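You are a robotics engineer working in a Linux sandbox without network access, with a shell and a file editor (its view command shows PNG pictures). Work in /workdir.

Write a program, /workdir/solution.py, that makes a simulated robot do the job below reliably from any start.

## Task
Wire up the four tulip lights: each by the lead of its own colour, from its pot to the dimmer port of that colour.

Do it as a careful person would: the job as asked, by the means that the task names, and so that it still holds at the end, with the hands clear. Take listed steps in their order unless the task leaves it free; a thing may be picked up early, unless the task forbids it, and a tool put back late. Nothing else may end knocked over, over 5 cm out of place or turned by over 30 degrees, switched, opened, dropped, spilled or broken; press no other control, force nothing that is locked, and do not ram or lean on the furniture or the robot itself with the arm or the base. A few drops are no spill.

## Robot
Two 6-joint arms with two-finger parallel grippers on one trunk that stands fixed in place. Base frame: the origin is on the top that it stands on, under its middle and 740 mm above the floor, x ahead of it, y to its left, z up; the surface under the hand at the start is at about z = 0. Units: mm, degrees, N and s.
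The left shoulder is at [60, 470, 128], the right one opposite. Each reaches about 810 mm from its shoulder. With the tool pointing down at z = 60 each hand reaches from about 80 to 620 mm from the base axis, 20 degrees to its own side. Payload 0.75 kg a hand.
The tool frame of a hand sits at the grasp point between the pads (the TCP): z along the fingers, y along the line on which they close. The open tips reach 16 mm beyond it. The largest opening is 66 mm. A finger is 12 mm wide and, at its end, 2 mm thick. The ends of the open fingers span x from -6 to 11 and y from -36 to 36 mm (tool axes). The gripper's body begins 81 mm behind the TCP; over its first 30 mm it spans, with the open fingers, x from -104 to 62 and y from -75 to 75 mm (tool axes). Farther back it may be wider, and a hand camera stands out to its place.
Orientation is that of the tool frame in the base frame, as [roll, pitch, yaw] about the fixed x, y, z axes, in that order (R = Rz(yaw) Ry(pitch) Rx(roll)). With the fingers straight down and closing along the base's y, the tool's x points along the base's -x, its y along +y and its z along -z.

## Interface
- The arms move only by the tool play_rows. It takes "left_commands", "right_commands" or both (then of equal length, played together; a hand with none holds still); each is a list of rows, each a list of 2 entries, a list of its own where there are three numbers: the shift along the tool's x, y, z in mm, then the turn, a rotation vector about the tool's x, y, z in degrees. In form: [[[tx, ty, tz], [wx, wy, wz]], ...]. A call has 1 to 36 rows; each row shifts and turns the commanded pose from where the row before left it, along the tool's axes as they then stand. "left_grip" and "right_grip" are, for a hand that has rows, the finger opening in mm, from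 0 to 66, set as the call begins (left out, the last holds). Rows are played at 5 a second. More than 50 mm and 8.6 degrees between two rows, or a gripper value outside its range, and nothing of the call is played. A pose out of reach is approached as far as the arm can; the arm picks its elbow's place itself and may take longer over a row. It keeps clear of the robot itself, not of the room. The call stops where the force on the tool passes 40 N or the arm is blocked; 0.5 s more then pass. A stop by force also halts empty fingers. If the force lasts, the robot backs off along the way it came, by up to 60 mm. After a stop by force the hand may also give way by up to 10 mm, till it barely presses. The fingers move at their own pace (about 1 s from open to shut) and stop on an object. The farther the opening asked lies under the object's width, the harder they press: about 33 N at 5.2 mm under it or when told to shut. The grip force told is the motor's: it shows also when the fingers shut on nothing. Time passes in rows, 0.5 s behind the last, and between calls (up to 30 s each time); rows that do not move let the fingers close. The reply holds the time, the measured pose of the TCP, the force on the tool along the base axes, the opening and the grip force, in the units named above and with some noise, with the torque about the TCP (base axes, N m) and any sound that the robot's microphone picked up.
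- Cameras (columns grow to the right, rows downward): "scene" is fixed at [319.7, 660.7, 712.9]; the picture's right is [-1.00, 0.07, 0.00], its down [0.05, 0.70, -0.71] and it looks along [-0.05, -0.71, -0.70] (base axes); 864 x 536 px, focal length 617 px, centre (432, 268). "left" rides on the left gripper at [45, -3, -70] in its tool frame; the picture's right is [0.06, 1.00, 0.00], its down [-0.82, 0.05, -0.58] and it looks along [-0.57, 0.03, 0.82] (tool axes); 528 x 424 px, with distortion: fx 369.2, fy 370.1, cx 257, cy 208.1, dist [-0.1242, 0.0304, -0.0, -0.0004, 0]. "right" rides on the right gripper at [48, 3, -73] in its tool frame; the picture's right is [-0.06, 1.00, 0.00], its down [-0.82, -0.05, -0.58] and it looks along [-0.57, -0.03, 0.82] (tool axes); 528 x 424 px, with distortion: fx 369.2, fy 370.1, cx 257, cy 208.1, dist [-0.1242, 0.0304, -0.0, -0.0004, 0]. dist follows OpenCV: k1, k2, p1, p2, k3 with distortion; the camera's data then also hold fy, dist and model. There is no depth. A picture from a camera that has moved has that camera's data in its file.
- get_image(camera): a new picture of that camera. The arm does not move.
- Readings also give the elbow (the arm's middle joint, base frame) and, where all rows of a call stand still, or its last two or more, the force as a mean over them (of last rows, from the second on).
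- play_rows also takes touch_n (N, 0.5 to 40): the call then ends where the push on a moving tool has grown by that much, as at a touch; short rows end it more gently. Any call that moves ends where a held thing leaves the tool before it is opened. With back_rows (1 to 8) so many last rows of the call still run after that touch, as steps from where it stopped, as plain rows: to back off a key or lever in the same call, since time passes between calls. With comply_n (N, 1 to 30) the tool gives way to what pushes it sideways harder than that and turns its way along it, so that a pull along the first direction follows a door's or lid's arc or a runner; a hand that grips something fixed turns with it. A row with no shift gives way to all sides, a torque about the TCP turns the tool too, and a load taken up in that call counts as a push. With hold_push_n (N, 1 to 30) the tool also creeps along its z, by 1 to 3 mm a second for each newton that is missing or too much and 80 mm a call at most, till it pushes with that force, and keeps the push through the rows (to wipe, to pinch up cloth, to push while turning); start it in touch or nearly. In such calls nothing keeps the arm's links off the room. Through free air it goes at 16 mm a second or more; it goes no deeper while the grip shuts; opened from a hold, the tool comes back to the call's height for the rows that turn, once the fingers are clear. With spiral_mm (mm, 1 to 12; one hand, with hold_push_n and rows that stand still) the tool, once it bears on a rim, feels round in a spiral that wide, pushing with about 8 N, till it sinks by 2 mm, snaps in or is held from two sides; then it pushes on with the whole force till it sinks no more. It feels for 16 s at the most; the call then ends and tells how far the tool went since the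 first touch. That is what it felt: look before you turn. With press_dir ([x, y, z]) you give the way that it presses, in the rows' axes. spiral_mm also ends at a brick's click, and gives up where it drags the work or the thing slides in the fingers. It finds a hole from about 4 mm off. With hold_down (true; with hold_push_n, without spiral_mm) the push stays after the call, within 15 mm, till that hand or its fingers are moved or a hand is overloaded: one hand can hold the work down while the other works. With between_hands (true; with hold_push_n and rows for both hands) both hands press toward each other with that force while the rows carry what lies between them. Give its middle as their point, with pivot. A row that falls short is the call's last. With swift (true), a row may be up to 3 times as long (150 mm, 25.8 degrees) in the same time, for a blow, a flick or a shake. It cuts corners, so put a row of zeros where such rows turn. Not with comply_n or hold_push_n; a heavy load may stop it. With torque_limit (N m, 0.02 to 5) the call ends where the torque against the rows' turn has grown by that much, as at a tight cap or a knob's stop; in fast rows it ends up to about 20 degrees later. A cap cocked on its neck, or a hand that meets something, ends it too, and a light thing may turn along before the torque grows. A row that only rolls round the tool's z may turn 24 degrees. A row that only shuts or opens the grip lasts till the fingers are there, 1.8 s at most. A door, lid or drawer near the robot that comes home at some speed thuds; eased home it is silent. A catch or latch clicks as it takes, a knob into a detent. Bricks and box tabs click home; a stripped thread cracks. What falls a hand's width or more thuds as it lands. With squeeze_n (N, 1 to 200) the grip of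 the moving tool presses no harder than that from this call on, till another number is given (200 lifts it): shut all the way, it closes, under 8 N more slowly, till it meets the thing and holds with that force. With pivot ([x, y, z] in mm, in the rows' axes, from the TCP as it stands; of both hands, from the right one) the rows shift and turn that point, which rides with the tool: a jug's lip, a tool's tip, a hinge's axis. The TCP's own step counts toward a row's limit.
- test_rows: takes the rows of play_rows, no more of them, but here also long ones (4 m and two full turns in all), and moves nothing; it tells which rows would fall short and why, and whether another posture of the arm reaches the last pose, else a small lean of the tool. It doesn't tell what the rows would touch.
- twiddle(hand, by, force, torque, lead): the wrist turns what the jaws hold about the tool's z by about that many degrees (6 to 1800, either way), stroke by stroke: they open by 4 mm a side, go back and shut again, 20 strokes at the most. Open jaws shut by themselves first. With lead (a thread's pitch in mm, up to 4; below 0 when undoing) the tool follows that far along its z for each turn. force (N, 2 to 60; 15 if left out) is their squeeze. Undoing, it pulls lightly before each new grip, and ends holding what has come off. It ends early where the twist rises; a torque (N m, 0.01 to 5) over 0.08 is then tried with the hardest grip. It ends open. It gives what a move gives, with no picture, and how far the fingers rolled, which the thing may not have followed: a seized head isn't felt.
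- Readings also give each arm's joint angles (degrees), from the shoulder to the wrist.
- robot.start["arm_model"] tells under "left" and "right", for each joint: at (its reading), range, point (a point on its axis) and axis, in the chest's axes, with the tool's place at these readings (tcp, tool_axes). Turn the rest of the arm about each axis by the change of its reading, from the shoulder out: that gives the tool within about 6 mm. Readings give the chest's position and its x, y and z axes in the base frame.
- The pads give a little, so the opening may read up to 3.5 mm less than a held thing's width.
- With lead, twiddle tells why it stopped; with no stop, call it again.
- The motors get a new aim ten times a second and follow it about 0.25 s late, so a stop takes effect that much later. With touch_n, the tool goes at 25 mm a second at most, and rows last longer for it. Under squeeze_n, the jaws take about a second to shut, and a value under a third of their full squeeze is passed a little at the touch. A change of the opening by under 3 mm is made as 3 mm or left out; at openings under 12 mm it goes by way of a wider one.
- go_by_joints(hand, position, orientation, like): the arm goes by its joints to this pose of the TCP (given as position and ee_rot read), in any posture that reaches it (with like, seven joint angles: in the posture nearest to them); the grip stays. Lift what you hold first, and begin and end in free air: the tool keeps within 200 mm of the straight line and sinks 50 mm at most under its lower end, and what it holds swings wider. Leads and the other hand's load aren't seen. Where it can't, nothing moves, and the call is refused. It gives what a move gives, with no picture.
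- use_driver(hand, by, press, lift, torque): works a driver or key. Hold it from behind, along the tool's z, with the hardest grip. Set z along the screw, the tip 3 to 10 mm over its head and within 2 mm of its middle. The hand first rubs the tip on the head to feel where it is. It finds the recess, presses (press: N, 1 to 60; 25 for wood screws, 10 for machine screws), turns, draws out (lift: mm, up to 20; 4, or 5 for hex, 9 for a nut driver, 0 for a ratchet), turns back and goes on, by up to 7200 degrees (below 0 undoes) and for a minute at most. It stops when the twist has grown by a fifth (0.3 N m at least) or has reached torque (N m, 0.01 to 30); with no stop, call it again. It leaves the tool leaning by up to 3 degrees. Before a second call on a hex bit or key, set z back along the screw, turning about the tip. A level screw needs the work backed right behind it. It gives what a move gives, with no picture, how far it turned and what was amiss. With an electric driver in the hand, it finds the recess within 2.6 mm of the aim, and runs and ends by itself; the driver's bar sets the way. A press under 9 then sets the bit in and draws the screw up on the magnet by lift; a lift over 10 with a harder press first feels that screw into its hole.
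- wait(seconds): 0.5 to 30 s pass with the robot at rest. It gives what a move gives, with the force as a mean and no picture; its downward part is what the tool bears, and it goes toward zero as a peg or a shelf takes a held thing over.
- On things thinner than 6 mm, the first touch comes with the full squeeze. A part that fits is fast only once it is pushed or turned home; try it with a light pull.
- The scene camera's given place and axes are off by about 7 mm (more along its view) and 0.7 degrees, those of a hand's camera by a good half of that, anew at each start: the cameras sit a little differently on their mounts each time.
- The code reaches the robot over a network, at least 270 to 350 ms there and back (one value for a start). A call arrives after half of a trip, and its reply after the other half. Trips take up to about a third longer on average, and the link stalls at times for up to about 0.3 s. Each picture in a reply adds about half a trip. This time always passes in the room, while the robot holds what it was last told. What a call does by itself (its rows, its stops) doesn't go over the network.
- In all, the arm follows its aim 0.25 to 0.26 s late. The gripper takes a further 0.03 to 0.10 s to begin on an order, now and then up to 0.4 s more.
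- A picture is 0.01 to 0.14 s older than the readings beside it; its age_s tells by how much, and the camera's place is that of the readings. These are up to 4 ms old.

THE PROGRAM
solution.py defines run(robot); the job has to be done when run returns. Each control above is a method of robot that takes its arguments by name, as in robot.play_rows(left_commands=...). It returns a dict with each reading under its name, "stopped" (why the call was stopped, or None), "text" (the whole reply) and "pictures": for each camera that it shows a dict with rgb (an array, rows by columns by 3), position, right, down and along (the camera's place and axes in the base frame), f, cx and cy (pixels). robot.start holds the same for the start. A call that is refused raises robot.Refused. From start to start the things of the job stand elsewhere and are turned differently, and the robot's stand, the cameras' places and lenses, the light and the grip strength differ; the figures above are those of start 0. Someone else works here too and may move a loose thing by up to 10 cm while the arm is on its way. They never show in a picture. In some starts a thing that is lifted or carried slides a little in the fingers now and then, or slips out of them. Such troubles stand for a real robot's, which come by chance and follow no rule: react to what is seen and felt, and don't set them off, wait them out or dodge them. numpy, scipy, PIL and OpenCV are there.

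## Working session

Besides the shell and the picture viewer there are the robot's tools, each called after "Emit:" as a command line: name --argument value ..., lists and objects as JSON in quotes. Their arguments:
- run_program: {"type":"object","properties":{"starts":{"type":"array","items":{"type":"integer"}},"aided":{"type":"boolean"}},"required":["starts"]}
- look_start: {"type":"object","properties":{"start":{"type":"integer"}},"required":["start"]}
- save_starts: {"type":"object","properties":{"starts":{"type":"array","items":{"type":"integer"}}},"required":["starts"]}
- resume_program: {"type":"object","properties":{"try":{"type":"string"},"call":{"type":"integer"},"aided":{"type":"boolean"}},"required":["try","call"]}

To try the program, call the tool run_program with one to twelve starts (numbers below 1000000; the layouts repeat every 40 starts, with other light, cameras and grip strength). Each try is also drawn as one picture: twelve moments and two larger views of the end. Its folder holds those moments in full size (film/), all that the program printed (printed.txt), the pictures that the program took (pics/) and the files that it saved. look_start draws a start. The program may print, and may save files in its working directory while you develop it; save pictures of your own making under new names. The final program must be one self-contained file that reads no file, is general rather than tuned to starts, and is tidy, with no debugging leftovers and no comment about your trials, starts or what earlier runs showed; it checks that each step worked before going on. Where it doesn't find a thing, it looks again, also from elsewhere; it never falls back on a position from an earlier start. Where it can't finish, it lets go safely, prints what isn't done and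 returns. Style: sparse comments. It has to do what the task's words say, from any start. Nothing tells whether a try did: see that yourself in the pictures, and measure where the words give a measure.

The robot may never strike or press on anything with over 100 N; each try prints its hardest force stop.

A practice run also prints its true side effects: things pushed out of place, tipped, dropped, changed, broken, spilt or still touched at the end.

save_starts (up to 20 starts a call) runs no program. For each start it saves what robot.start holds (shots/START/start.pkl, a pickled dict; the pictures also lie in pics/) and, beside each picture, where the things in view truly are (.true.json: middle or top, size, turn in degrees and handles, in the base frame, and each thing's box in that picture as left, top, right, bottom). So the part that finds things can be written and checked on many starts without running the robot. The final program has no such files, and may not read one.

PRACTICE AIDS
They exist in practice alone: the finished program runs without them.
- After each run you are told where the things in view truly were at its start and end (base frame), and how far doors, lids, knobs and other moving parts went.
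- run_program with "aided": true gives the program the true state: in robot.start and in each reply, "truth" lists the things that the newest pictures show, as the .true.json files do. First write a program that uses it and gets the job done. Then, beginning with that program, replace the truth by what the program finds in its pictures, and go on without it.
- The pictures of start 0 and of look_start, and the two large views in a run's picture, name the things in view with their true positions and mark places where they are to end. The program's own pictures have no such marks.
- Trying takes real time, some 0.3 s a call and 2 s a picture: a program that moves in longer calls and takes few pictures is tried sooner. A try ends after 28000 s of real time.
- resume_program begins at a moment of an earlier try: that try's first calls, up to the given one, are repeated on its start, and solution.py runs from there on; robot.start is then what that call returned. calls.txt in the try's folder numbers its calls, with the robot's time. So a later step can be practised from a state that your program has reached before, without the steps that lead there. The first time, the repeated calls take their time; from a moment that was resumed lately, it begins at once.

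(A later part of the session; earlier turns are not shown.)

```bash
cd /workdir; ls; cat build.sh; wc -l src/*.py solution.py; ls runs 2>/dev/null | tail; ls -d */ 
```

```text
build.sh
dev
mont.py
pics
runs
shots
solution.py
src
start0
tile.py
tmp
cat src/a_geometry.py src/b_vision.py src/c_arm.py src/d_row.py src/e_job.py $1 > solution.py
   120 src/a_geometry.py
   387 src/b_vision.py
   247 src/c_arm.py
    82 src/d_row.py
   742 src/e_job.py
  1725 solution.py
  3303 total
036_start42
036_start43
036_start44
036_start45
036_start46
036_start47
036_start48
036_start50
036_start51
036_start52
dev/
pics/
runs/
shots/
src/
start0/
tmp/
```

```bash
cd /workdir; cat src/a_geometry.py src/c_arm.py
```

```text
"""Wires each tulip light's pot to the dimmer port of its colour.

All places are in the row frame: the base axes, with the origin on the table under the middle
of the dimmer's front. The sockets face -x. Units are mm and degrees.
"""
import itertools
from contextlib import suppress
from functools import cache
from typing import NamedTuple

import cv2
import numpy as np
from scipy import ndimage
from scipy.optimize import least_squares
from scipy.spatial.transform import Rotation

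COLOURS = ('red', 'yellow', 'blue', 'white')
X, Y, Z = np.eye(3)

SOCKETS = np.array([[0, y, 45.] for y in (250, 155, 63, 21, -21, -63, -155, -250)])
POTS, PORTS = (0, 1, 6, 7), (2, 3, 4, 5)
# The dimmer and the pots as (middle along y, half width, height).
BLOCKS = np.array([(0, 94, 78)] + [(SOCKETS[k, 1], 34, 70) for k in POTS])
HOLE_RADIUS = 3.7
FLOWER = np.array([70., 0, 217])

# A plug's rings as (place along its axis from the middle of its body, radius).
BODY = ((-14.5, 6.1), (-13.6, 6.9), (13.6, 6.9), (14.5, 6.1))
BOOT = ((-24.5, 2.7), (-14.5, 4.))
BOOT_MIDDLE = -19.5
SHOULDER, PIN_END = 14.5, 23.5
# A plug's middle lies this high on the table, and this far out when it is home.
LYING, SEATED = 7., -13.2
CORD = 360.
HEADINGS = np.arange(0., 360, 10)

# The edge that ends a finger, in the tool frame.
FINGER_END = np.array([4., 0, 16.5])
FINGER_HALF_WIDTH = 5.
RUN_UP = 58.
OPEN, AJAR, NARROW, GRIPPED, SHUT = 66., 22., 17., 12.5, 2.
# The hand from the fingers' ends on: tapering slices of the fingers, then boxes (x, z, half sizes).
SLICES = (0, 6, 14, 25, 40, 65, 97)
HAND = [(0, -160, 38, 75, 65), (-72, -124, 36, 22, 27), (46, -95, 16, 18, 20)]


def turn(vector):
    """Rotation matrices for rotation vectors in degrees."""
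    w = np.radians(np.asarray(vector, float))
    angle = np.sqrt((w*w).sum(-1))[..., None, None] + 1e-12
    k = np.zeros(w.shape + (3,))
    k[..., 0, 1], k[..., 0, 2], k[..., 1, 2] = -w[..., 2], w[..., 1], -w[..., 0]
    k = (k - np.swapaxes(k, -1, -2))/angle
    return np.eye(3) + np.sin(angle)*k + (1 - np.cos(angle))*(k @ k)


def turn_vector(matrix):
    return Rotation.from_matrix(matrix).as_rotvec(degrees=True)


def attitude(heading, tilt, lean=0.):
    """Tool axes with the fingers tilted toward the heading and the hand leaning about it."""
    return turn(Z*heading) @ turn(X*lean) @ turn(-Y*tilt) @ np.diag([-1., 1, -1])


def heading_of(axes):
    return np.degrees(np.arctan2(-axes[0, 1], axes[1, 1]))


def direction(heading, rise=0.):
    return turn(Z*heading) @ turn(-Y*rise) @ X


def unit(v):
    return v/np.linalg.norm(v, axis=-1, keepdims=True)


def wrap(angle):
    return (angle + 180) % 360 - 180


def on_free_table(places):
    return (places[..., 0] < 0) | (np.abs(places[..., 1:2] - BLOCKS[:, 0]) > BLOCKS[:, 1] + 2).all(-1)


class Chain:
    """Nominal kinematics of one arm, in the base frame."""
    JOINTS = [0, 1, 3, 4, 5, 6]

    def __init__(self, model, chest):
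        self.at = np.array(model['at'])[self.JOINTS]
        self.range = np.array(model['range'])[self.JOINTS]
        self.points = np.array(model['point'])[self.JOINTS] + chest
        self.axes = unit(np.array(model['axis'])[self.JOINTS])
        self.tcp = np.array(model['tcp']) + chest
        self.tool = Rotation.from_matrix(np.array(model['tool_axes']).T).as_matrix()

    def forward(self, q):
        """Tool place and axes, then the joints' points and axes, for one or many postures."""
        steps = turn(self.axes*(q - self.at)[..., None])
        R = np.broadcast_to(np.eye(3), q.shape[:-1] + (3, 3))
        shift, points, axes = 0, [], []
        for i in range(6):
            points.append(R @ self.points[i] + shift)
            axes.append(R @ self.axes[i])
            R = R @ steps[..., i, :, :]
            shift = points[-1] - R @ self.points[i]
        return R @ self.tcp + shift, R @ self.tool, np.stack(points, -2), np.stack(axes, -2)

    def inverse(self, p, R, q):
        """The posture near q that gives this tool pose, or None."""
        for _ in range(40):
            here, axes_here, points, axes = self.forward(q)
            miss = np.r_[(p - here)/5, turn_vector(R @ axes_here.T)]
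            if np.abs(miss).max() < 1e-3:
                return q
            J = np.vstack([np.radians(np.cross(axes, here - points).T)/5, axes.T])
            step = np.linalg.solve(J.T @ J + 1e-5*np.eye(6), J.T @ miss)
            q = q + step*min(1, 20/np.abs(step).max())
        return None


class Stopped(Exception):
    """A step could not be planned, was cut short or did not work."""


TROUBLE = (Stopped, ValueError, ArithmeticError, LookupError, cv2.error)


class Arm:
    """One arm: its calibration against the row, and moves that allow for its joints' friction."""
    # Expected size of: six joint offsets, the camera's shift and turn on its mount, the row's place.
    SPREAD = np.array([.5, .4, .4, 3, 2, 3, 3, 3, 7, .35, .35, .35, 200, 200, 3])
    # N m per degree.
    STIFFNESS = np.array([3, 4.5, 5.5, 1.6, 4, 1])
    # How far each joint's aim has to lead it while it falls, and while it rises; refined with each move.
    LAG = np.array([[-.25, -1.2, -.6, -.3, -.3, -.3], [.25, .55, .55, .3, .3, .3]])

    def __init__(self, robot, side):
        self.robot, self.side = robot, side
        self.sign = 1 if side == 'left' else -1
        self.chain = Chain(robot.start['arm_model'][side], np.array(robot.start['chest position']))
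        position, axes = self.camera_reading(robot.start['pictures'][side])
        self.mount = self.chain.tool.T @ (position - self.chain.tcp), self.chain.tool.T @ axes
        self.errors, self.expected = np.zeros((2, 15))
        self.sightings = []
        self.finger_end = self.fingers = None
        self.q = self.aim = self.chain.at.copy()
        self.command = self.chain.tcp, self.chain.tool
        self.lag, self.rising = self.LAG.copy(), np.ones(6, bool)
        self.gap, self.heard = OPEN, ''

    @staticmethod
    def camera_reading(picture):
        axes = np.array([picture['right'], picture['down'], picture['along']]).T
        return np.array(picture['position']), Rotation.from_matrix(axes).as_matrix()

    @property
    def origin(self):
        return self.errors[12:]

    def mounted(self, errors):
        return self.mount[0] + self.mount[1] @ errors[6:9], self.mount[1] @ turn(errors[9:12])

    def camera(self, q, errors):
        p, R, _, _ = self.chain.forward(q + errors[:6])
        place, axes = self.mounted(errors)
        return p + R @ place - errors[12:], R @ axes

    @property
    def tip(self):
        """The middle between the fingers' ends, in the tool frame."""
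        if self.finger_end is None:
            return FINGER_END
        place, axes = self.mounted(self.errors)
        return place + axes @ self.finger_end

    def pose(self, q=None):
        """Where the fingers' ends truly are, and the tool's axes."""
        p, R, _, _ = self.chain.forward((self.q if q is None else q) + self.errors[:6])
        return p + R @ self.tip - self.origin, R

    def call(self, control, **arguments):
        try:
            reply = control(**arguments)
        except self.robot.Refused as refusal:
            raise Stopped(refusal) from None
        self.heard += str(reply.get('heard', ''))
        return reply

    def look(self):
        picture = self.call(self.robot.get_image, camera=self.side)['pictures'][self.side]
        position, axes = self.camera_reading(picture)
        R = axes @ self.mount[1].T
        q = self.chain.inverse(position - R @ self.mount[0], R, self.q)
        self.q = self.q if q is None else q
        view = View(picture)
        view.q = self.q
        return self.locate(view)

    def locate(self, view):
        view.position, view.axes = self.camera(view.q, self.errors)
        return view

    def calibrate(self, view, matches):
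        """Refits the arm's errors, with these (socket, pixel) pairs added to the earlier ones."""
        self.sightings += [(view.q, k, view.local_ray(uv)[:2]) for k, uv in matches]
        q, k, seen = map(np.array, zip(*self.sightings))

        def misses(x):
            errors = self.expected + x*self.SPREAD
            position, axes = self.camera(q, errors)
            local = np.einsum('nji,nj->ni', axes, SOCKETS[k] - position)
            miss = ((local[:, :2]/local[:, 2:] - seen)*view.focal/.5).ravel()
            miss = miss/(1 + (miss/4)**2)**.25
            if self.finger_end is None:
                return np.r_[miss, x]
            place, axes = self.mounted(errors)
            return np.r_[miss, x, (place + axes @ self.finger_end - FINGER_END)/1.5]

        fit = least_squares(misses, (self.errors - self.expected)/self.SPREAD, max_nfev=40)
        self.errors = self.expected + fit.x*self.SPREAD
        self.locate(view)

    def measure_fingers(self, views):
        brightest = np.max([view.value for view in views], 0)
        self.fingers = ndimage.binary_dilation(brightest < .5, iterations=3)
        end = find_finger_end(views[0], brightest, self.gap, self.mount[1])
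        if end is not None and np.linalg.norm(self.mount[0] + self.mount[1] @ end - FINGER_END) < 30:
            self.finger_end = end
        self.calibrate(views[0], [])

    def wrist(self, p, R):
        """From the shoulder to the wrist."""
        return p + self.origin - R @ self.tip - 200*R[:, 2] - self.chain.points[1]

    def posture(self, p, R, near=None):
        """Joint readings that put the fingers' ends at this pose, or None."""
        wrist = self.wrist(p, R)
        if np.linalg.norm(wrist) > 594:
            return None
        if near is None:
            bearing = np.degrees(np.arctan2(-self.sign*wrist[1], wrist[0]))
            near = np.array([bearing, 10, 95, 0, 65, np.clip(wrap(bearing + self.sign*heading_of(R)), -170, 170)])
        q = self.chain.inverse(p + self.origin - R @ self.tip, R, near + self.errors[:6])
        if q is None:
            return None
        room = self.room(q)
        return q - self.errors[:6] if room > 0 or room > max(-5, self.room(self.q + self.errors[:6]) - 2) else None

    def room(self, q):
        """Degrees to spare toward the joints' limits, the wrist's singularity and the wall beside the elbow."""
        elbow = self.chain.forward(q)[2][2]
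        low, high = self.chain.range.T
        return min(min(*q - low, *high - q) - 6, q[4] - 11, (elbow[1] - min(-488, self.origin[1] - 510))/3)

    def line(self, q, p, R, step):
        """Postures along a straight line from posture q, or by the joints where a line won't do."""
        here, axes = self.pose(q)
        w = turn_vector(axes.T @ R)
        count = int(max(np.linalg.norm(p - here)/step, np.linalg.norm(w)/(step/4 + 1))) + 1
        path = [q]
        for t in np.arange(1, count + 1)/count:
            path.append(self.posture(here + (p - here)*t, axes @ turn(w*t), path[-1]))
            if path[-1] is None or np.abs(path[-1] - path[-2]).max() > 20:
                goal = self.posture(p, R)
                if goal is None:
                    raise Stopped('out of reach')
                count = max(count, int(np.abs(goal - q).max()/6) + 1)
                return [q + (goal - q)*t for t in np.arange(1, count + 1)/count]
        return path[1:]

    def path(self, poses, step):
        path = [self.q]
        for p, R in poses:
            path += self.line(path[-1], np.asarray(p, float), R, step)
        return path[1:]

    def follow(self, path, grip=None):
        """Through these postures, each joint aimed beyond them by what its friction takes."""
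        anchor, aims = self.q, []
        for q in path:
            moving = np.abs(q - anchor) > .04
            self.rising = np.where(moving, q > anchor, self.rising)
            anchor = np.where(moving, q, anchor)
            aims.append(q + self.lag[self.rising*1, range(6)])
        self.play(aims, grip)
        if np.linalg.norm(self.pose()[0] - self.pose(path[-1])[0]) > 22:
            self.reset()
            raise Stopped('the hand did not get where it was sent')
        self.lag[self.rising*1, range(6)] += .7*np.clip(path[-1] - self.q, -1.2, 1.2)
        self.lag = np.clip(self.lag, -3, 3)

    def move(self, *poses, step=25.):
        """Through these poses of the fingers' ends; returns by how much the last was missed."""
        self.follow(self.path(poses, step))
        return self.pose()[0] - poses[-1][0]

    def approach(self, p, R, way, within):
        """Comes to a pose along this way, again and again until it is met squarely."""
        for tries in range(6):
            miss = self.move((p - way, R), (p, R), step=5)
            if tries > 1 and np.linalg.norm(miss) > 6:
                raise Stopped('the hand is held off its way')
            if np.linalg.norm(np.cross(miss, unit(way))) < within*(1 + tries/5) and np.linalg.norm(miss) < 4:
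                break

    def rates(self):
        """Changes of the joints' aims for a mm along x, for a mm upward and for a newton along x."""
        _, _, points, axes = self.chain.forward(self.q + self.errors[:6])
        levers = np.cross(axes, self.pose()[0] + self.origin - points)
        inverse = np.linalg.inv(np.vstack([np.radians(levers.T), axes.T]))
        return inverse[:, 0], inverse[:, 2], levers[:, 0]/1000/self.STIFFNESS

    def press(self, aims):
        """Plays aims that may well pass the robot's force limit; tells whether they were cut short."""
        try:
            self.play(aims)
        except Stopped:
            return True
        return False

    def relax(self):
        self.play([self.q + self.lag.mean(0)]*2)

    def reset(self):
        """Drops what was learnt while the hand was hindered, and any aim that it fell short of."""
        self.lag = self.LAG.copy()
        self.anchor(self.q + self.lag.mean(0))

    def grip(self, opening):
        self.play([self.aim]*2, grip=opening)

    def play(self, aims, grip=None):
        rows, (here, axes) = [], self.command
        for p, R in zip(*self.chain.forward(np.array(aims))[:2]):
            w = turn_vector(axes.T @ R)
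            count = int(max(np.linalg.norm(p - here)/45, np.linalg.norm(w)/8)) + 1
            rows += [[((p - here) @ axes @ turn(w*i/count)/count).tolist(), (w/count).tolist()] for i in range(count)]
            here, axes = p, R
        options = {} if grip is None else {self.side + '_grip': grip}
        for first in range(0, len(rows), 36):
            options[self.side + '_commands'] = rows[first:first + 36]
            reply = self.call(self.robot.play_rows, **options)
            self.read(reply)
            if 'out of reach' in reply['text']:
                self.reset()
                raise Stopped('the arm fell short')
        self.aim, self.command = aims[-1], (here, axes)

    def anchor(self, aim):
        """Names an aim in absolute terms, so that later rows count from a known pose."""
        p, R = self.chain.forward(aim)[:2]
        angles = Rotation.from_matrix(R).as_euler('xyz', degrees=True)
        self.read(self.call(self.robot.go_by_joints, hand=self.side, position=p.tolist(),
                            orientation=angles.tolist(), like=np.insert(aim, 2, 0).tolist()))
        self.aim, self.command = aim, (p, R)

    def read(self, reply):
        self.gap = reply[self.side + '_finger_gap']
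        joints = np.array(reply[self.side + '_joint angles'])[Chain.JOINTS]
        R = Rotation.from_euler('xyz', reply[self.side + '_ee_rot'], degrees=True).as_matrix()
        q = self.chain.inverse(np.array(reply[self.side + '_position']), R, joints)
        self.q = joints if q is None or np.abs(q - joints).max() > .6 else q
        if reply['stopped']:
            self.aim, self.command = self.q, self.chain.forward(self.q)[:2]
            raise Stopped(reply['stopped'])
```

```bash
cd /workdir; cat src/b_vision.py src/d_row.py
```

```text
class View:
    """A hand camera's picture, balanced so that the table is white, and the camera's pose."""

    def __init__(self, picture):
        self.focal = np.array([picture['f'], picture.get('fy', picture['f'])])
        self.centre = np.array([picture['cx'], picture['cy']])
        self.dist = np.array(picture.get('dist', np.zeros(5)), float)
        self.position, self.axes = np.zeros(3), np.eye(3)
        rgb = picture['rgb'].astype(np.float32)
        few = cv2.GaussianBlur(rgb, (0, 0), 2)[::4, ::4].reshape(-1, 3)
        top = few.max(1)
        pale = np.ptp(few, axis=1) <= max(.25, np.percentile(np.ptp(few, axis=1)/(top + 1), 10))*(top + 1)
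        pale &= top >= np.percentile(top[pale], 80)
        self.rgb = cv2.GaussianBlur(rgb/np.maximum(np.median(few[pale], axis=0), 1), (0, 0), .7)
        hue, sat, self.value = cv2.split(cv2.cvtColor(self.rgb, cv2.COLOR_RGB2HSV))
        chroma = sat*self.value
        self.masks = {
            'red': ((hue > 335) | (hue < 6)) & (sat > .4) & (chroma > .12),
            'yellow': (hue > 36) & (hue < 68) & (sat > .4) & (chroma > .15),
            'blue': (hue > 203) & (hue < 248) & (sat > .34) & (chroma > .11),
            'white': (sat < .22) & (self.value > .48),
            'clay': (hue > 8) & (hue < 32) & (sat > .36) & (chroma > .09),
            'dark': (self.value < .36) & (chroma < .12)}
        # For each colour, the other leads, which may lie across its plugs.
        self.foreign = {}
        for colour in COLOURS:
            others = np.any([self.masks[other] for other in COLOURS if other not in (colour, 'white')], 0)
            self.foreign[colour] = ndimage.binary_dilation(others, iterations=2)

    def channel(self, colour):
        """A picture that is high on things of this colour."""
        r, g, b = cv2.split(self.rgb)
        return {'red': r - g, 'clay': r - b, 'yellow': (r + g)/2 - b, 'blue': b - r,
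                'white': np.minimum(r, b), 'dark': -self.value}[colour]

    def pixels(self, local):
        a = local[..., :2]/np.maximum(local[..., 2:], 1)
        r2 = np.minimum((a*a).sum(-1, keepdims=True), 2)
        return a*(1 + self.dist[0]*r2 + self.dist[1]*r2*r2)*self.focal + self.centre

    def project(self, points):
        return self.pixels((points - self.position) @ self.axes)

    def local_ray(self, uv):
        seen = a = (np.asarray(uv, float) - self.centre)/self.focal
        for _ in range(8):
            r2 = (a*a).sum(-1, keepdims=True)
            a = seen/(1 + self.dist[0]*r2 + self.dist[1]*r2*r2)
        return np.concatenate([a, np.ones(a.shape[:-1] + (1,))], -1)

    def meet(self, uv, axis, level):
        """Where a pixel's ray crosses the plane on which that coordinate has this level."""
        ray = self.axes @ self.local_ray(uv)
        return self.position + ray*(level - self.position[axis])/ray[axis]


def sample(image, uv, outside=0.):
    uv = np.asarray(uv, np.float32)
    flat = uv.reshape(-1, uv.shape[-2], 2) if uv.ndim > 1 else uv.reshape(1, 1, 2)
    values = cv2.remap(np.asarray(image, np.float32), flat, None, cv2.INTER_LINEAR, borderValue=outside)
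    return values.reshape(uv.shape[:-1])


def share(mask, covered, uv):
    """How much of each run of pixels is in the mask, with the covered ones counting for little."""
    return sample(mask & ~covered, uv).mean(-1)/(1 - .8*sample(covered, uv).mean(-1))


def find_edges(image, uv, normals, reach):
    """How far along each normal the image falls most steeply, and how steeply."""
    steps = np.arange(-reach - 1.5, reach + 1.6, .5)
    profile = sample(image, uv[:, None] + normals[:, None]*steps[:, None], np.nan)
    fall = np.nan_to_num(profile[:, :-4] - profile[:, 4:])
    steps = steps[2:-2]
    best = (fall*(1 - .4*(steps/reach)**2))[:, 1:-1].argmax(1) + 1
    a, b, c = (fall[np.arange(len(uv)), best + k] for k in (-1, 0, 1))
    return steps[best] + .5*np.clip((c - a)/np.maximum(2*(2*b - a - c), 1e-6), -1, 1), b


def find_holes(view):
    """Empty sockets as (colour around the hole, pixel, radius in pixels)."""
    holes = []
    for colour in COLOURS + ('clay',):
        contours, tree = cv2.findContours(view.masks[colour].astype(np.uint8), cv2.RETR_CCOMP,
                                          cv2.CHAIN_APPROX_NONE)
        for contour, (_, _, _, parent) in zip(contours, tree[0] if contours else []):
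            if parent < 0 or len(contour) < 10:
                continue
            centre, size, angle = cv2.fitEllipse(contour)
            area, around = cv2.contourArea(contour), cv2.contourArea(contours[parent])
            if not .4*max(size) < min(size) < 60 or abs(area/(np.prod(size)*np.pi/4) - 1) > .2:
                continue
            if colour != 'clay' and around > 40*area or around < 3*area:
                continue
            hole = hole_centre(view, colour, np.array(centre), np.array(size)/2 + 1, angle)
            if hole is not None:
                holes.append(hole)
    return holes


def hole_centre(view, colour, centre, radii, angle):
    span = int(1.6*radii.max() + 1)
    grid = np.stack(np.meshgrid(*[np.arange(-span, span + 1)]*2), -1) + centre.round()
    away = np.linalg.norm((grid - centre) @ turn(Z*angle)[:2, :2]/radii, axis=-1)
    tone = sample(view.channel(colour), grid, np.nan)
    if np.isnan(tone).any() or sample(view.value, centre) > .55:
        return None
    rim, core = np.median(tone[(away > 1.15) & (away < 1.6)]), np.median(tone[away < .6])
    if rim - core < .05:
        return None
    weight = np.clip(((rim - tone)/(rim - core) - .15)/.7, 0, 1)*(away < 1.25)
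    middle = (grid*weight[..., None]).sum((0, 1))/weight.sum()
    return colour, middle, np.sqrt(weight.sum()/np.pi*radii.max()/radii.min())


def find_mouth(view, k, colour):
    """The pixel of one socket's hole, sought where it is expected; None if it is not open to view."""
    angles = np.linspace(0, 2*np.pi, 16, endpoint=False)
    rim = view.project(SOCKETS[k] + HOLE_RADIUS*np.c_[0*angles, np.cos(angles), np.sin(angles)])
    centre, size, angle = cv2.fitEllipse(rim.astype(np.float32))
    for _ in range(4):
        hole = hole_centre(view, colour if k in PORTS else 'clay', np.array(centre), np.array(size)/2, angle)
        if hole is None:
            return None
        centre = hole[1]
    return centre if .6 < 2*hole[2]/max(size) < 1.1 else None


class Plug:
    """A plug's pose: the middle of its body and the way that its pin points."""

    def __init__(self, colour, middle, heading, rise=0., score=0.):
        self.colour, self.middle, self.heading, self.rise = colour, np.array(middle, float), wrap(heading), rise
        self.score = score

    @property
    def axis(self):
        return direction(self.heading, self.rise)

    def along(self, distance):
        return self.middle + self.axis*distance

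    def flat(self):
        return Plug(self.colour, np.r_[self.middle[:2], LYING], self.heading)

    def changed(self, change):
        """Shifted along, across and up, then turned and raised."""
        return Plug(self.colour, self.middle + turn(Z*self.heading) @ change[:3],
                    self.heading + change[3], self.rise + change[4], self.score)

    def seen_from(self, p, R):
        axis = self.axis @ R
        return Held(self.colour, (self.middle - p) @ R, np.degrees(np.arctan2(axis[2], -axis[0])))

    def place(self, points):
        return points @ (turn(Z*self.heading) @ turn(-Y*self.rise)).T + self.middle

    def outline(self, view, part, count):
        """Points of the plug on a part's silhouette, outward normals in the picture, the silhouette."""
        angles = np.linspace(0, 2*np.pi, 48, endpoint=False)
        ring = np.c_[0*angles, np.cos(angles), np.sin(angles)]
        points = np.vstack([X*at + ring*radius for at, radius in part])
        uv = view.project(self.place(points)).astype(np.float32)
        order = cv2.convexHull(uv, returnPoints=False)[:, 0]
        order = np.r_[order, order[0]]
        sides = np.diff(uv[order], axis=0)
        length = np.r_[0, np.cumsum(np.linalg.norm(sides, axis=1))]
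        at = (np.arange(count) + .5)/count*length[-1]
        normals = unit(sides[np.searchsorted(length, at) - 1] @ [[0, -1.], [1, 0]])
        return np.stack([np.interp(at, length, c) for c in points[order].T], 1), normals, uv[order]


class Held(NamedTuple):
    """A plug in the fingers: its middle along the tool's axes, and the tool's tilt at which it lies level."""
    colour: str
    middle: np.ndarray
    tilt: float

    def placed(self, p, R):
        axis = R @ turn(Y*self.tilt) @ -X
        return Plug(self.colour, p + R @ self.middle, np.degrees(np.arctan2(axis[1], axis[0])),
                    np.degrees(np.arcsin(axis[2])))

    def carried(self, middle, heading=0., lean=0.):
        """The pose of the fingers' ends that holds the plug level with its middle there."""
        R = attitude(heading, self.tilt, lean)
        return middle - R @ self.middle, R


class Grasp(NamedTuple):
    """How the hand is turned against a lying plug, and how far forward of its middle the fingers end."""
    tilt: float
    forward: float
    swing: float = 0.
    lean: float = 0.

    def pose(self, plug):
        heading = plug.heading + self.swing
        down = attitude(heading, 0, self.lean)[:, 2]
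        return plug.flat().along(self.forward) + down*LYING/2, attitude(heading, self.tilt, self.lean)

    def held(self, colour):
        return Held(colour, np.array([-self.forward, 0, LYING/2]) @ attitude(0, self.tilt), self.tilt)


def inside(polygon, uv, margin=0.):
    return np.array([cv2.pointPolygonTest(polygon, (float(u), float(v)), True) > -margin for u, v in uv])


def plug_edges(view, plug, hidden, reach):
    """For each visible outline point: the point, its normal, the edge found, a weight, its part."""
    parts = [plug.outline(view, BODY, 72), plug.outline(view, BOOT, 36)]
    boot_in_front = (view.position - plug.along(-SHOULDER)) @ plug.axis < 0
    found = []
    for k, (points, normals, _) in enumerate(parts):
        uv = view.project(plug.place(points))
        keep = sample(hidden, uv, 1.) < .5
        if k == (0 if boot_in_front else 1):
            keep &= ~inside(parts[1 - k][2], uv, 2)
        offset, strength = find_edges(view.channel('dark' if k else plug.colour), uv, normals, reach)
        weight = np.clip(strength/(.04 if plug.colour == 'white' and not k else .08) - .3, 0, 1)
        found.append([a[keep] for a in (points, normals, uv + normals*offset[:, None], weight, np.full(len(uv), k))])
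    return [np.concatenate(a) for a in zip(*found)]


def fit_plug(view, guess, spread, hidden, reach=3.):
    """Fits a plug's outline to the picture; spread is how far each of its five measures may be off."""
    scale = view.focal[0]/np.linalg.norm(guess.middle - view.position)
    change, foreign = np.zeros(5), view.foreign[guess.colour]
    hidden = hidden | foreign
    for mm in (reach, reach, .6*reach, 1., .7):
        points, normals, edges, weight, part = plug_edges(view, guess.changed(change), hidden, max(2., mm*scale))
        if len(points) < 30:
            return guess.changed(change*0)

        def miss(c):
            return ((view.project(guess.changed(c).place(points)) - edges)*normals).sum(1)

        for _ in range(3):
            error = miss(change)
            J = np.stack([(miss(change + d*.05) - error)/.05 for d in np.eye(5)], 1)
            w = .3*weight/(1 + (error/max(.7, .25*mm*scale))**2)
            prior = 1/np.square(spread)
            change = change - np.linalg.solve(J.T @ (J*w[:, None]) + np.diag(prior), J.T @ (w*error) + prior*change)
    plug = guess.changed(change)
    good = weight*(np.abs(miss(change)) < max(1., .4*scale))
    agree = [good[part == k].sum()/max((part == k).sum(), least) for k, least in ((0, 40), (1, 16))]
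    line = np.linspace(0, 1, 8)[:, None]
    body = share(view.masks[plug.colour], foreign, view.project(plug.along(-8 + 18*line) + 4*Z))
    boot = share(view.masks['dark'], foreign, view.project(plug.along(-22 + 4*line) + Z))
    plug.score = float(np.sqrt(agree[0]*agree[1])*min(1, body + .35)*min(1, boot + .35))
    return plug


def strip(view, boots, along, across):
    """Pixels of strips fixed to a lying plug, for each place of its boot and each tenth degree of heading."""
    a, b = np.meshgrid(np.arange(along[0], along[1] + .1, 2.) - BOOT_MIDDLE, across)
    points = np.c_[a.ravel(), b.ravel(), 0*a.ravel()] @ np.swapaxes(turn(HEADINGS[:, None]*Z), 1, 2)
    return view.project(boots[:, None, None] + points)


def find_boots(view, dark):
    """Small dark spots on the table."""
    reach = 1.7*view.position[2]
    xs = np.arange(max(view.position[0] - reach, -460), min(view.position[0] + reach + 60, 40))
    x, y = np.meshgrid(xs, view.position[1] + np.arange(-reach, reach), indexing='ij')
    if len(xs) < 20:
        return np.zeros((0, 3))
    table = np.dstack([x, y, np.full(x.shape, 7.)])
    seen = sample(dark, view.project(table))
    spot = cv2.GaussianBlur(seen, (0, 0), 2.2) - cv2.GaussianBlur(seen, (0, 0), 8)
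    peaks = (spot > .22) & (spot >= cv2.dilate(spot, np.ones((7, 7)))) & on_free_table(table)
    return table[peaks][np.argsort(-spot[peaks])[:60]]


def guess_plugs(view, hidden):
    """Rough poses of what may be lying plugs: a boot with a body of one colour before it."""
    dark = view.masks['dark'] & ~hidden
    boots = find_boots(view, dark)
    if not len(boots):
        return
    boots = (boots[:, None] + [[0, 0, 0], [2, 0, 0], [-2, 0, 0], [0, 2, 0], [0, -2, 0]]).reshape(-1, 3)
    body = strip(view, boots, (-11, 11), (-5, -2, 2, 5))
    flanks = strip(view, boots, (-9, 9), (-11, 11))
    boot = (sample(dark, strip(view, boots, (-24, -17), (-2, 0, 2))).mean(-1)
            - sample(dark, strip(view, boots, (-26, -18), (-9, 9))).mean(-1))
    for colour in COLOURS:
        filled = share(view.masks[colour] & ~hidden, view.foreign[colour], body)
        if colour == 'white':
            slope = cv2.GaussianBlur(np.hypot(*np.gradient(view.channel(colour))), (0, 0), 1.5)
            sides = [np.median(sample(slope, strip(view, boots, (-11, 11), [y])), -1) for y in (-7, 7)]
            filled = filled**2*(.3 + .7*np.tanh(40*np.sqrt(sides[0]*sides[1])))
        else:
            filled -= .7*sample(view.masks[colour], flanks).mean(-1)
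        score = np.maximum(filled, 0)*boot
        for _ in range(20 if colour == 'white' else 8):
            i, k = np.unravel_index(score.argmax(), score.shape)
            if score[i, k] < .2:
                break
            score[np.ix_(np.linalg.norm(boots - boots[i], axis=1) < 6, np.abs(wrap(HEADINGS - HEADINGS[k])) < 15)] = 0
            yield Plug(colour, boots[i] - BOOT_MIDDLE*direction(HEADINGS[k]), HEADINGS[k])


def fit_lying(view, guess, hidden):
    """Fits a plug that lies flat or, failing that, with one end propped up on a cord."""
    best = flat = fit_plug(view, guess, (5, 5, .6, 12, 2), hidden)
    if .08 < flat.score < .75:
        ray = flat.middle - view.position
        for rise in -10, -20, 12:
            middle = flat.middle + ray/ray[2]*(LYING + abs(rise)/5 - flat.middle[2])
            plug = fit_plug(view, Plug(flat.colour, middle, flat.heading, rise), (5, 5, .6, 12, 3), hidden)
            if plug.score > max(best.score, flat.score + .1, .6):
                best = plug
    return best


def find_plugs(view, hidden, expected=()):
    """The plugs that lie on the table in this view."""
    fits, plugs = [], []
    for guess in itertools.chain(guess_plugs(view, hidden), expected):
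        if not any(fit.score > .8 and overlap(fit, guess) for fit in fits):
            fits.append(fit_lying(view, guess, hidden))
    for plug in sorted(fits, key=lambda p: -p.score - .2*(p.colour != 'white')):
        if plug.score > .4 and not any(overlap(plug, other) for other in plugs):
            plugs.append(plug)
    return plugs


def find_nudged(view, plug):
    """A lying plug where it is now, if it has been pushed a little from where it was; else None."""
    clear = np.zeros(view.value.shape, bool)
    for found in find_plugs(view, clear, [plug.flat()]):
        shift = (found.middle - plug.middle) @ turn(Z*plug.heading)
        if found.colour == plug.colour and found.score > .55 and np.linalg.norm(shift) < 30:
            moved = abs(shift[0]) > 4 or abs(shift[1]) > 2.5 or abs(wrap(found.heading - plug.heading)) > 10
            return found if moved else None
    return None


def find_held(view, expected, axes):
    """Fits the plug between the fingers, also where it has slid or tipped in them."""
    clear = np.zeros(view.value.shape, bool)
    best = fit_plug(view, expected, (3, 3, 3, 3, 8), clear)
    if best.score < .65:
        for along, down, tip in itertools.product((-7, 0, 7), (0, 4), (-24, -12, 0, 12, 24)):
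            guess = expected.changed(np.array([along, 0, 0, 0, tip]))
            guess.middle += down*axes[:, 2]
            best = max(best, fit_plug(view, guess, (4, 3, 3, 3, 10), clear), key=lambda p: p.score)
    return fit_plug(view, best, (3, 3, 3, 3, 8), clear, 1.)


def overlap(a, b):
    line = np.array([[-21.], [-10], [0], [10], [19]])
    return np.linalg.norm(a.along(line)[:, None, :2] - b.along(line)[:, :2], axis=-1).min() < 6.5


def find_finger_end(view, brightest, gap, to_camera):
    """The middle between the fingers' ends in the camera's frame, or None."""
    back = np.linspace(3, 30, 12)
    edge = np.r_[np.c_[np.linspace(-3.5, 3.5, 8), np.zeros(8)], np.c_[-FINGER_HALF_WIDTH - .165*back, -back]]
    outward = np.r_[np.tile([0, 1.], (8, 1)), np.tile([-1., 0], (12, 1))]
    points = np.vstack([np.insert(edge, 1, y, axis=1) for y in (-gap/2, gap/2)]) @ to_camera
    outward = np.tile(np.insert(outward, 1, 0, axis=1), (2, 1)) @ to_camera
    corners = np.array([[FINGER_HALF_WIDTH, y, 0] for y in (-gap/2, gap/2)]) @ to_camera
    labels, _ = ndimage.label(ndimage.binary_opening(brightest < .5, iterations=2))
    tips = []
    for half in np.array_split(np.arange(labels.shape[1]), 2):
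        low = labels[-60:, half]
        if not low.any():
            return None
        v, u = np.nonzero(labels[:, half] == np.bincount(low[low > 0]).argmax())
        inner = np.abs(half[u] - view.centre[0]) < .8*view.centre[0]
        tips.append([half[u[inner][v[inner] == v[inner].min()]].mean(), v[inner].min()])
    end = least_squares(lambda e: (view.pixels(corners + e) - tips).ravel(), [0, -15, 100.]).x
    for reach in (6, 3, 2):
        uv = view.pixels(points + end)
        along = view.pixels(points + end + np.cross(outward, to_camera[1])) - uv
        normals = unit(along @ [[0, 1.], [-1, 0]])
        normals *= np.sign(((view.pixels(points + end + outward) - uv)*normals).sum(1))[:, None]
        offset, strength = find_edges(-brightest, uv, normals, reach)
        edges = uv + normals*offset[:, None]
        fit = least_squares(lambda e: ((view.pixels(points + e) - edges)*normals).sum(1)*(strength > .08),
                            end, loss='soft_l1', f_scale=.5)
        end = fit.x
    return end if np.mean((np.abs(fit.fun) < 1) & (strength > .08)) > .7 else None


def match_row(arm, view, holes):
    """Tells which sockets these holes are when the row's place is unknown; returns its place and the pairs."""
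    if len(holes) < 3:
        return None
    places = np.array([view.meet(uv, 2, SOCKETS[0, 2]) for _, uv, _ in holes])
    in_pot = np.array([colour == 'clay' for colour, _, _ in holes])
    unlike = in_pot[:, None] != np.isin(range(8), POTS)
    found = {}
    for i, j in zip(*np.triu_indices(len(holes), 1)):
        for a in np.flatnonzero(~unlike[i]):
            for b in np.flatnonzero(~unlike[j]):
                if a == b:
                    continue
                way = (places[i] - places[j])/(SOCKETS[a, 1] - SOCKETS[b, 1])
                if not .85 < np.linalg.norm(way) < 1.18 or unit(way)[1] < .95:
                    continue
                middle = places[i] - way*SOCKETS[a, 1]
                away = np.linalg.norm(places[:, None] - middle - way*SOCKETS[:, 1:2], axis=-1) + 99*unlike
                pairs = tuple((n, away[n].argmin()) for n in np.flatnonzero(away.min(1) < 6))
                found[pairs] = middle*[1, 1, 0]
    ranked = sorted(found, key=len, reverse=True)
    if not ranked or len(ranked[0]) < 3 or any(len(r) == len(ranked[0]) for r in ranked[1:]):
        return None
    return found[ranked[0]] + arm.origin, [(k, holes[n][1]) for n, k in ranked[0]]


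def match_holes(view, holes, within):
    """Pairs holes with the sockets that are expected within so many mm of them."""
    scale = view.focal[0]/np.maximum((SOCKETS - view.position) @ view.axes[:, 2], 1)
    expected = view.project(SOCKETS)
    pairs = {}
    for colour, uv, radius in holes:
        away = np.linalg.norm(expected - uv, axis=1)/scale
        k = int(away.argmin())
        if away[k] < within and (colour == 'clay') == (k in POTS) and .55 < radius/scale[k]/HOLE_RADIUS < 1.35:
            pairs[k] = colour, uv
    return pairs


def row_shape():
    """Balls, as (x, y, z, radius), that cover what a hand could meet on the row."""
    balls = [(45, 0, 82, 18)]
    for y, half, top in BLOCKS:
        for across in np.linspace(y - half, y + half, int(half/4) + 1):
            balls += [(0, across, z, 0) for z in np.linspace(0, top, 10)]
            balls += [(x, across, top, 0) for x in range(12, 70, 12)]
    for y in SOCKETS[POTS, 1]:
        balls += [(22 + z*.2, y, z, 5) for z in range(70, 200, 8)]
        balls += [(14 + z*.3, y + s*(z - 80)*.4, z, 12) for z in range(90, 160, 10) for s in (-1, 1)]
        balls += [(FLOWER[0], y, FLOWER[2] + z, 32) for z in (-12, 18)]
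    return np.array(balls, float)


def body_shape(shoulders):
    """Balls that cover the robot's mast and its shoulders, in the base frame."""
    mast = [(0, 0, z, 58 if z < 110 else 28) for z in range(0, 500, 25)]
    return np.array(mast + [(x, y, z, 75) for x, y, top in shoulders for z in np.arange(0, top + 80, 25)])


def plug_shape(plug):
    return np.array([(*plug.along(at), 7 if at > -12 else 4) for at in range(-21, 12, 5)])


def cord_shape(a, b):
    """Where on the table the cord between two plugs is to be expected: in a bow behind them."""
    a_end, b_end = a.along(-24.5)[:2], b.along(-24.5)[:2]
    depth = np.sqrt(max(2*(CORD/np.pi)**2 - np.sum((a_end - b_end)**2)/4, 0))
    angle = np.radians(np.c_[0:181:2])
    bow = depth*np.abs(np.sin(angle))**.7*unit(a.axis + b.axis + 1e-3)[:2]
    return a_end + (b_end - a_end)*(1 - np.cos(angle))/2 - bow


def clearance(balls, p, R, gap):
    """The least distance between these balls and a hand with its fingers' ends at this pose."""
    boxes = [(0, -(a + b)/2, 5 + .17*b, gap/2 + 3 + .4*b, (b - a)/2) for a, b in zip(SLICES, SLICES[1:])]
    x, z, *half = np.array(boxes + HAND).T
    balls = balls[np.linalg.norm(balls[:, :3] - p, axis=1) < 300]
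    outside = np.abs(((balls[:, :3] - p) @ R)[:, None] - np.c_[x, 0*x, z]) - np.array(half).T
    distances = np.linalg.norm(np.maximum(outside, 0), axis=-1) + np.minimum(outside.max(-1), 0)
    return (distances - balls[:, 3:]).min(initial=99)
```

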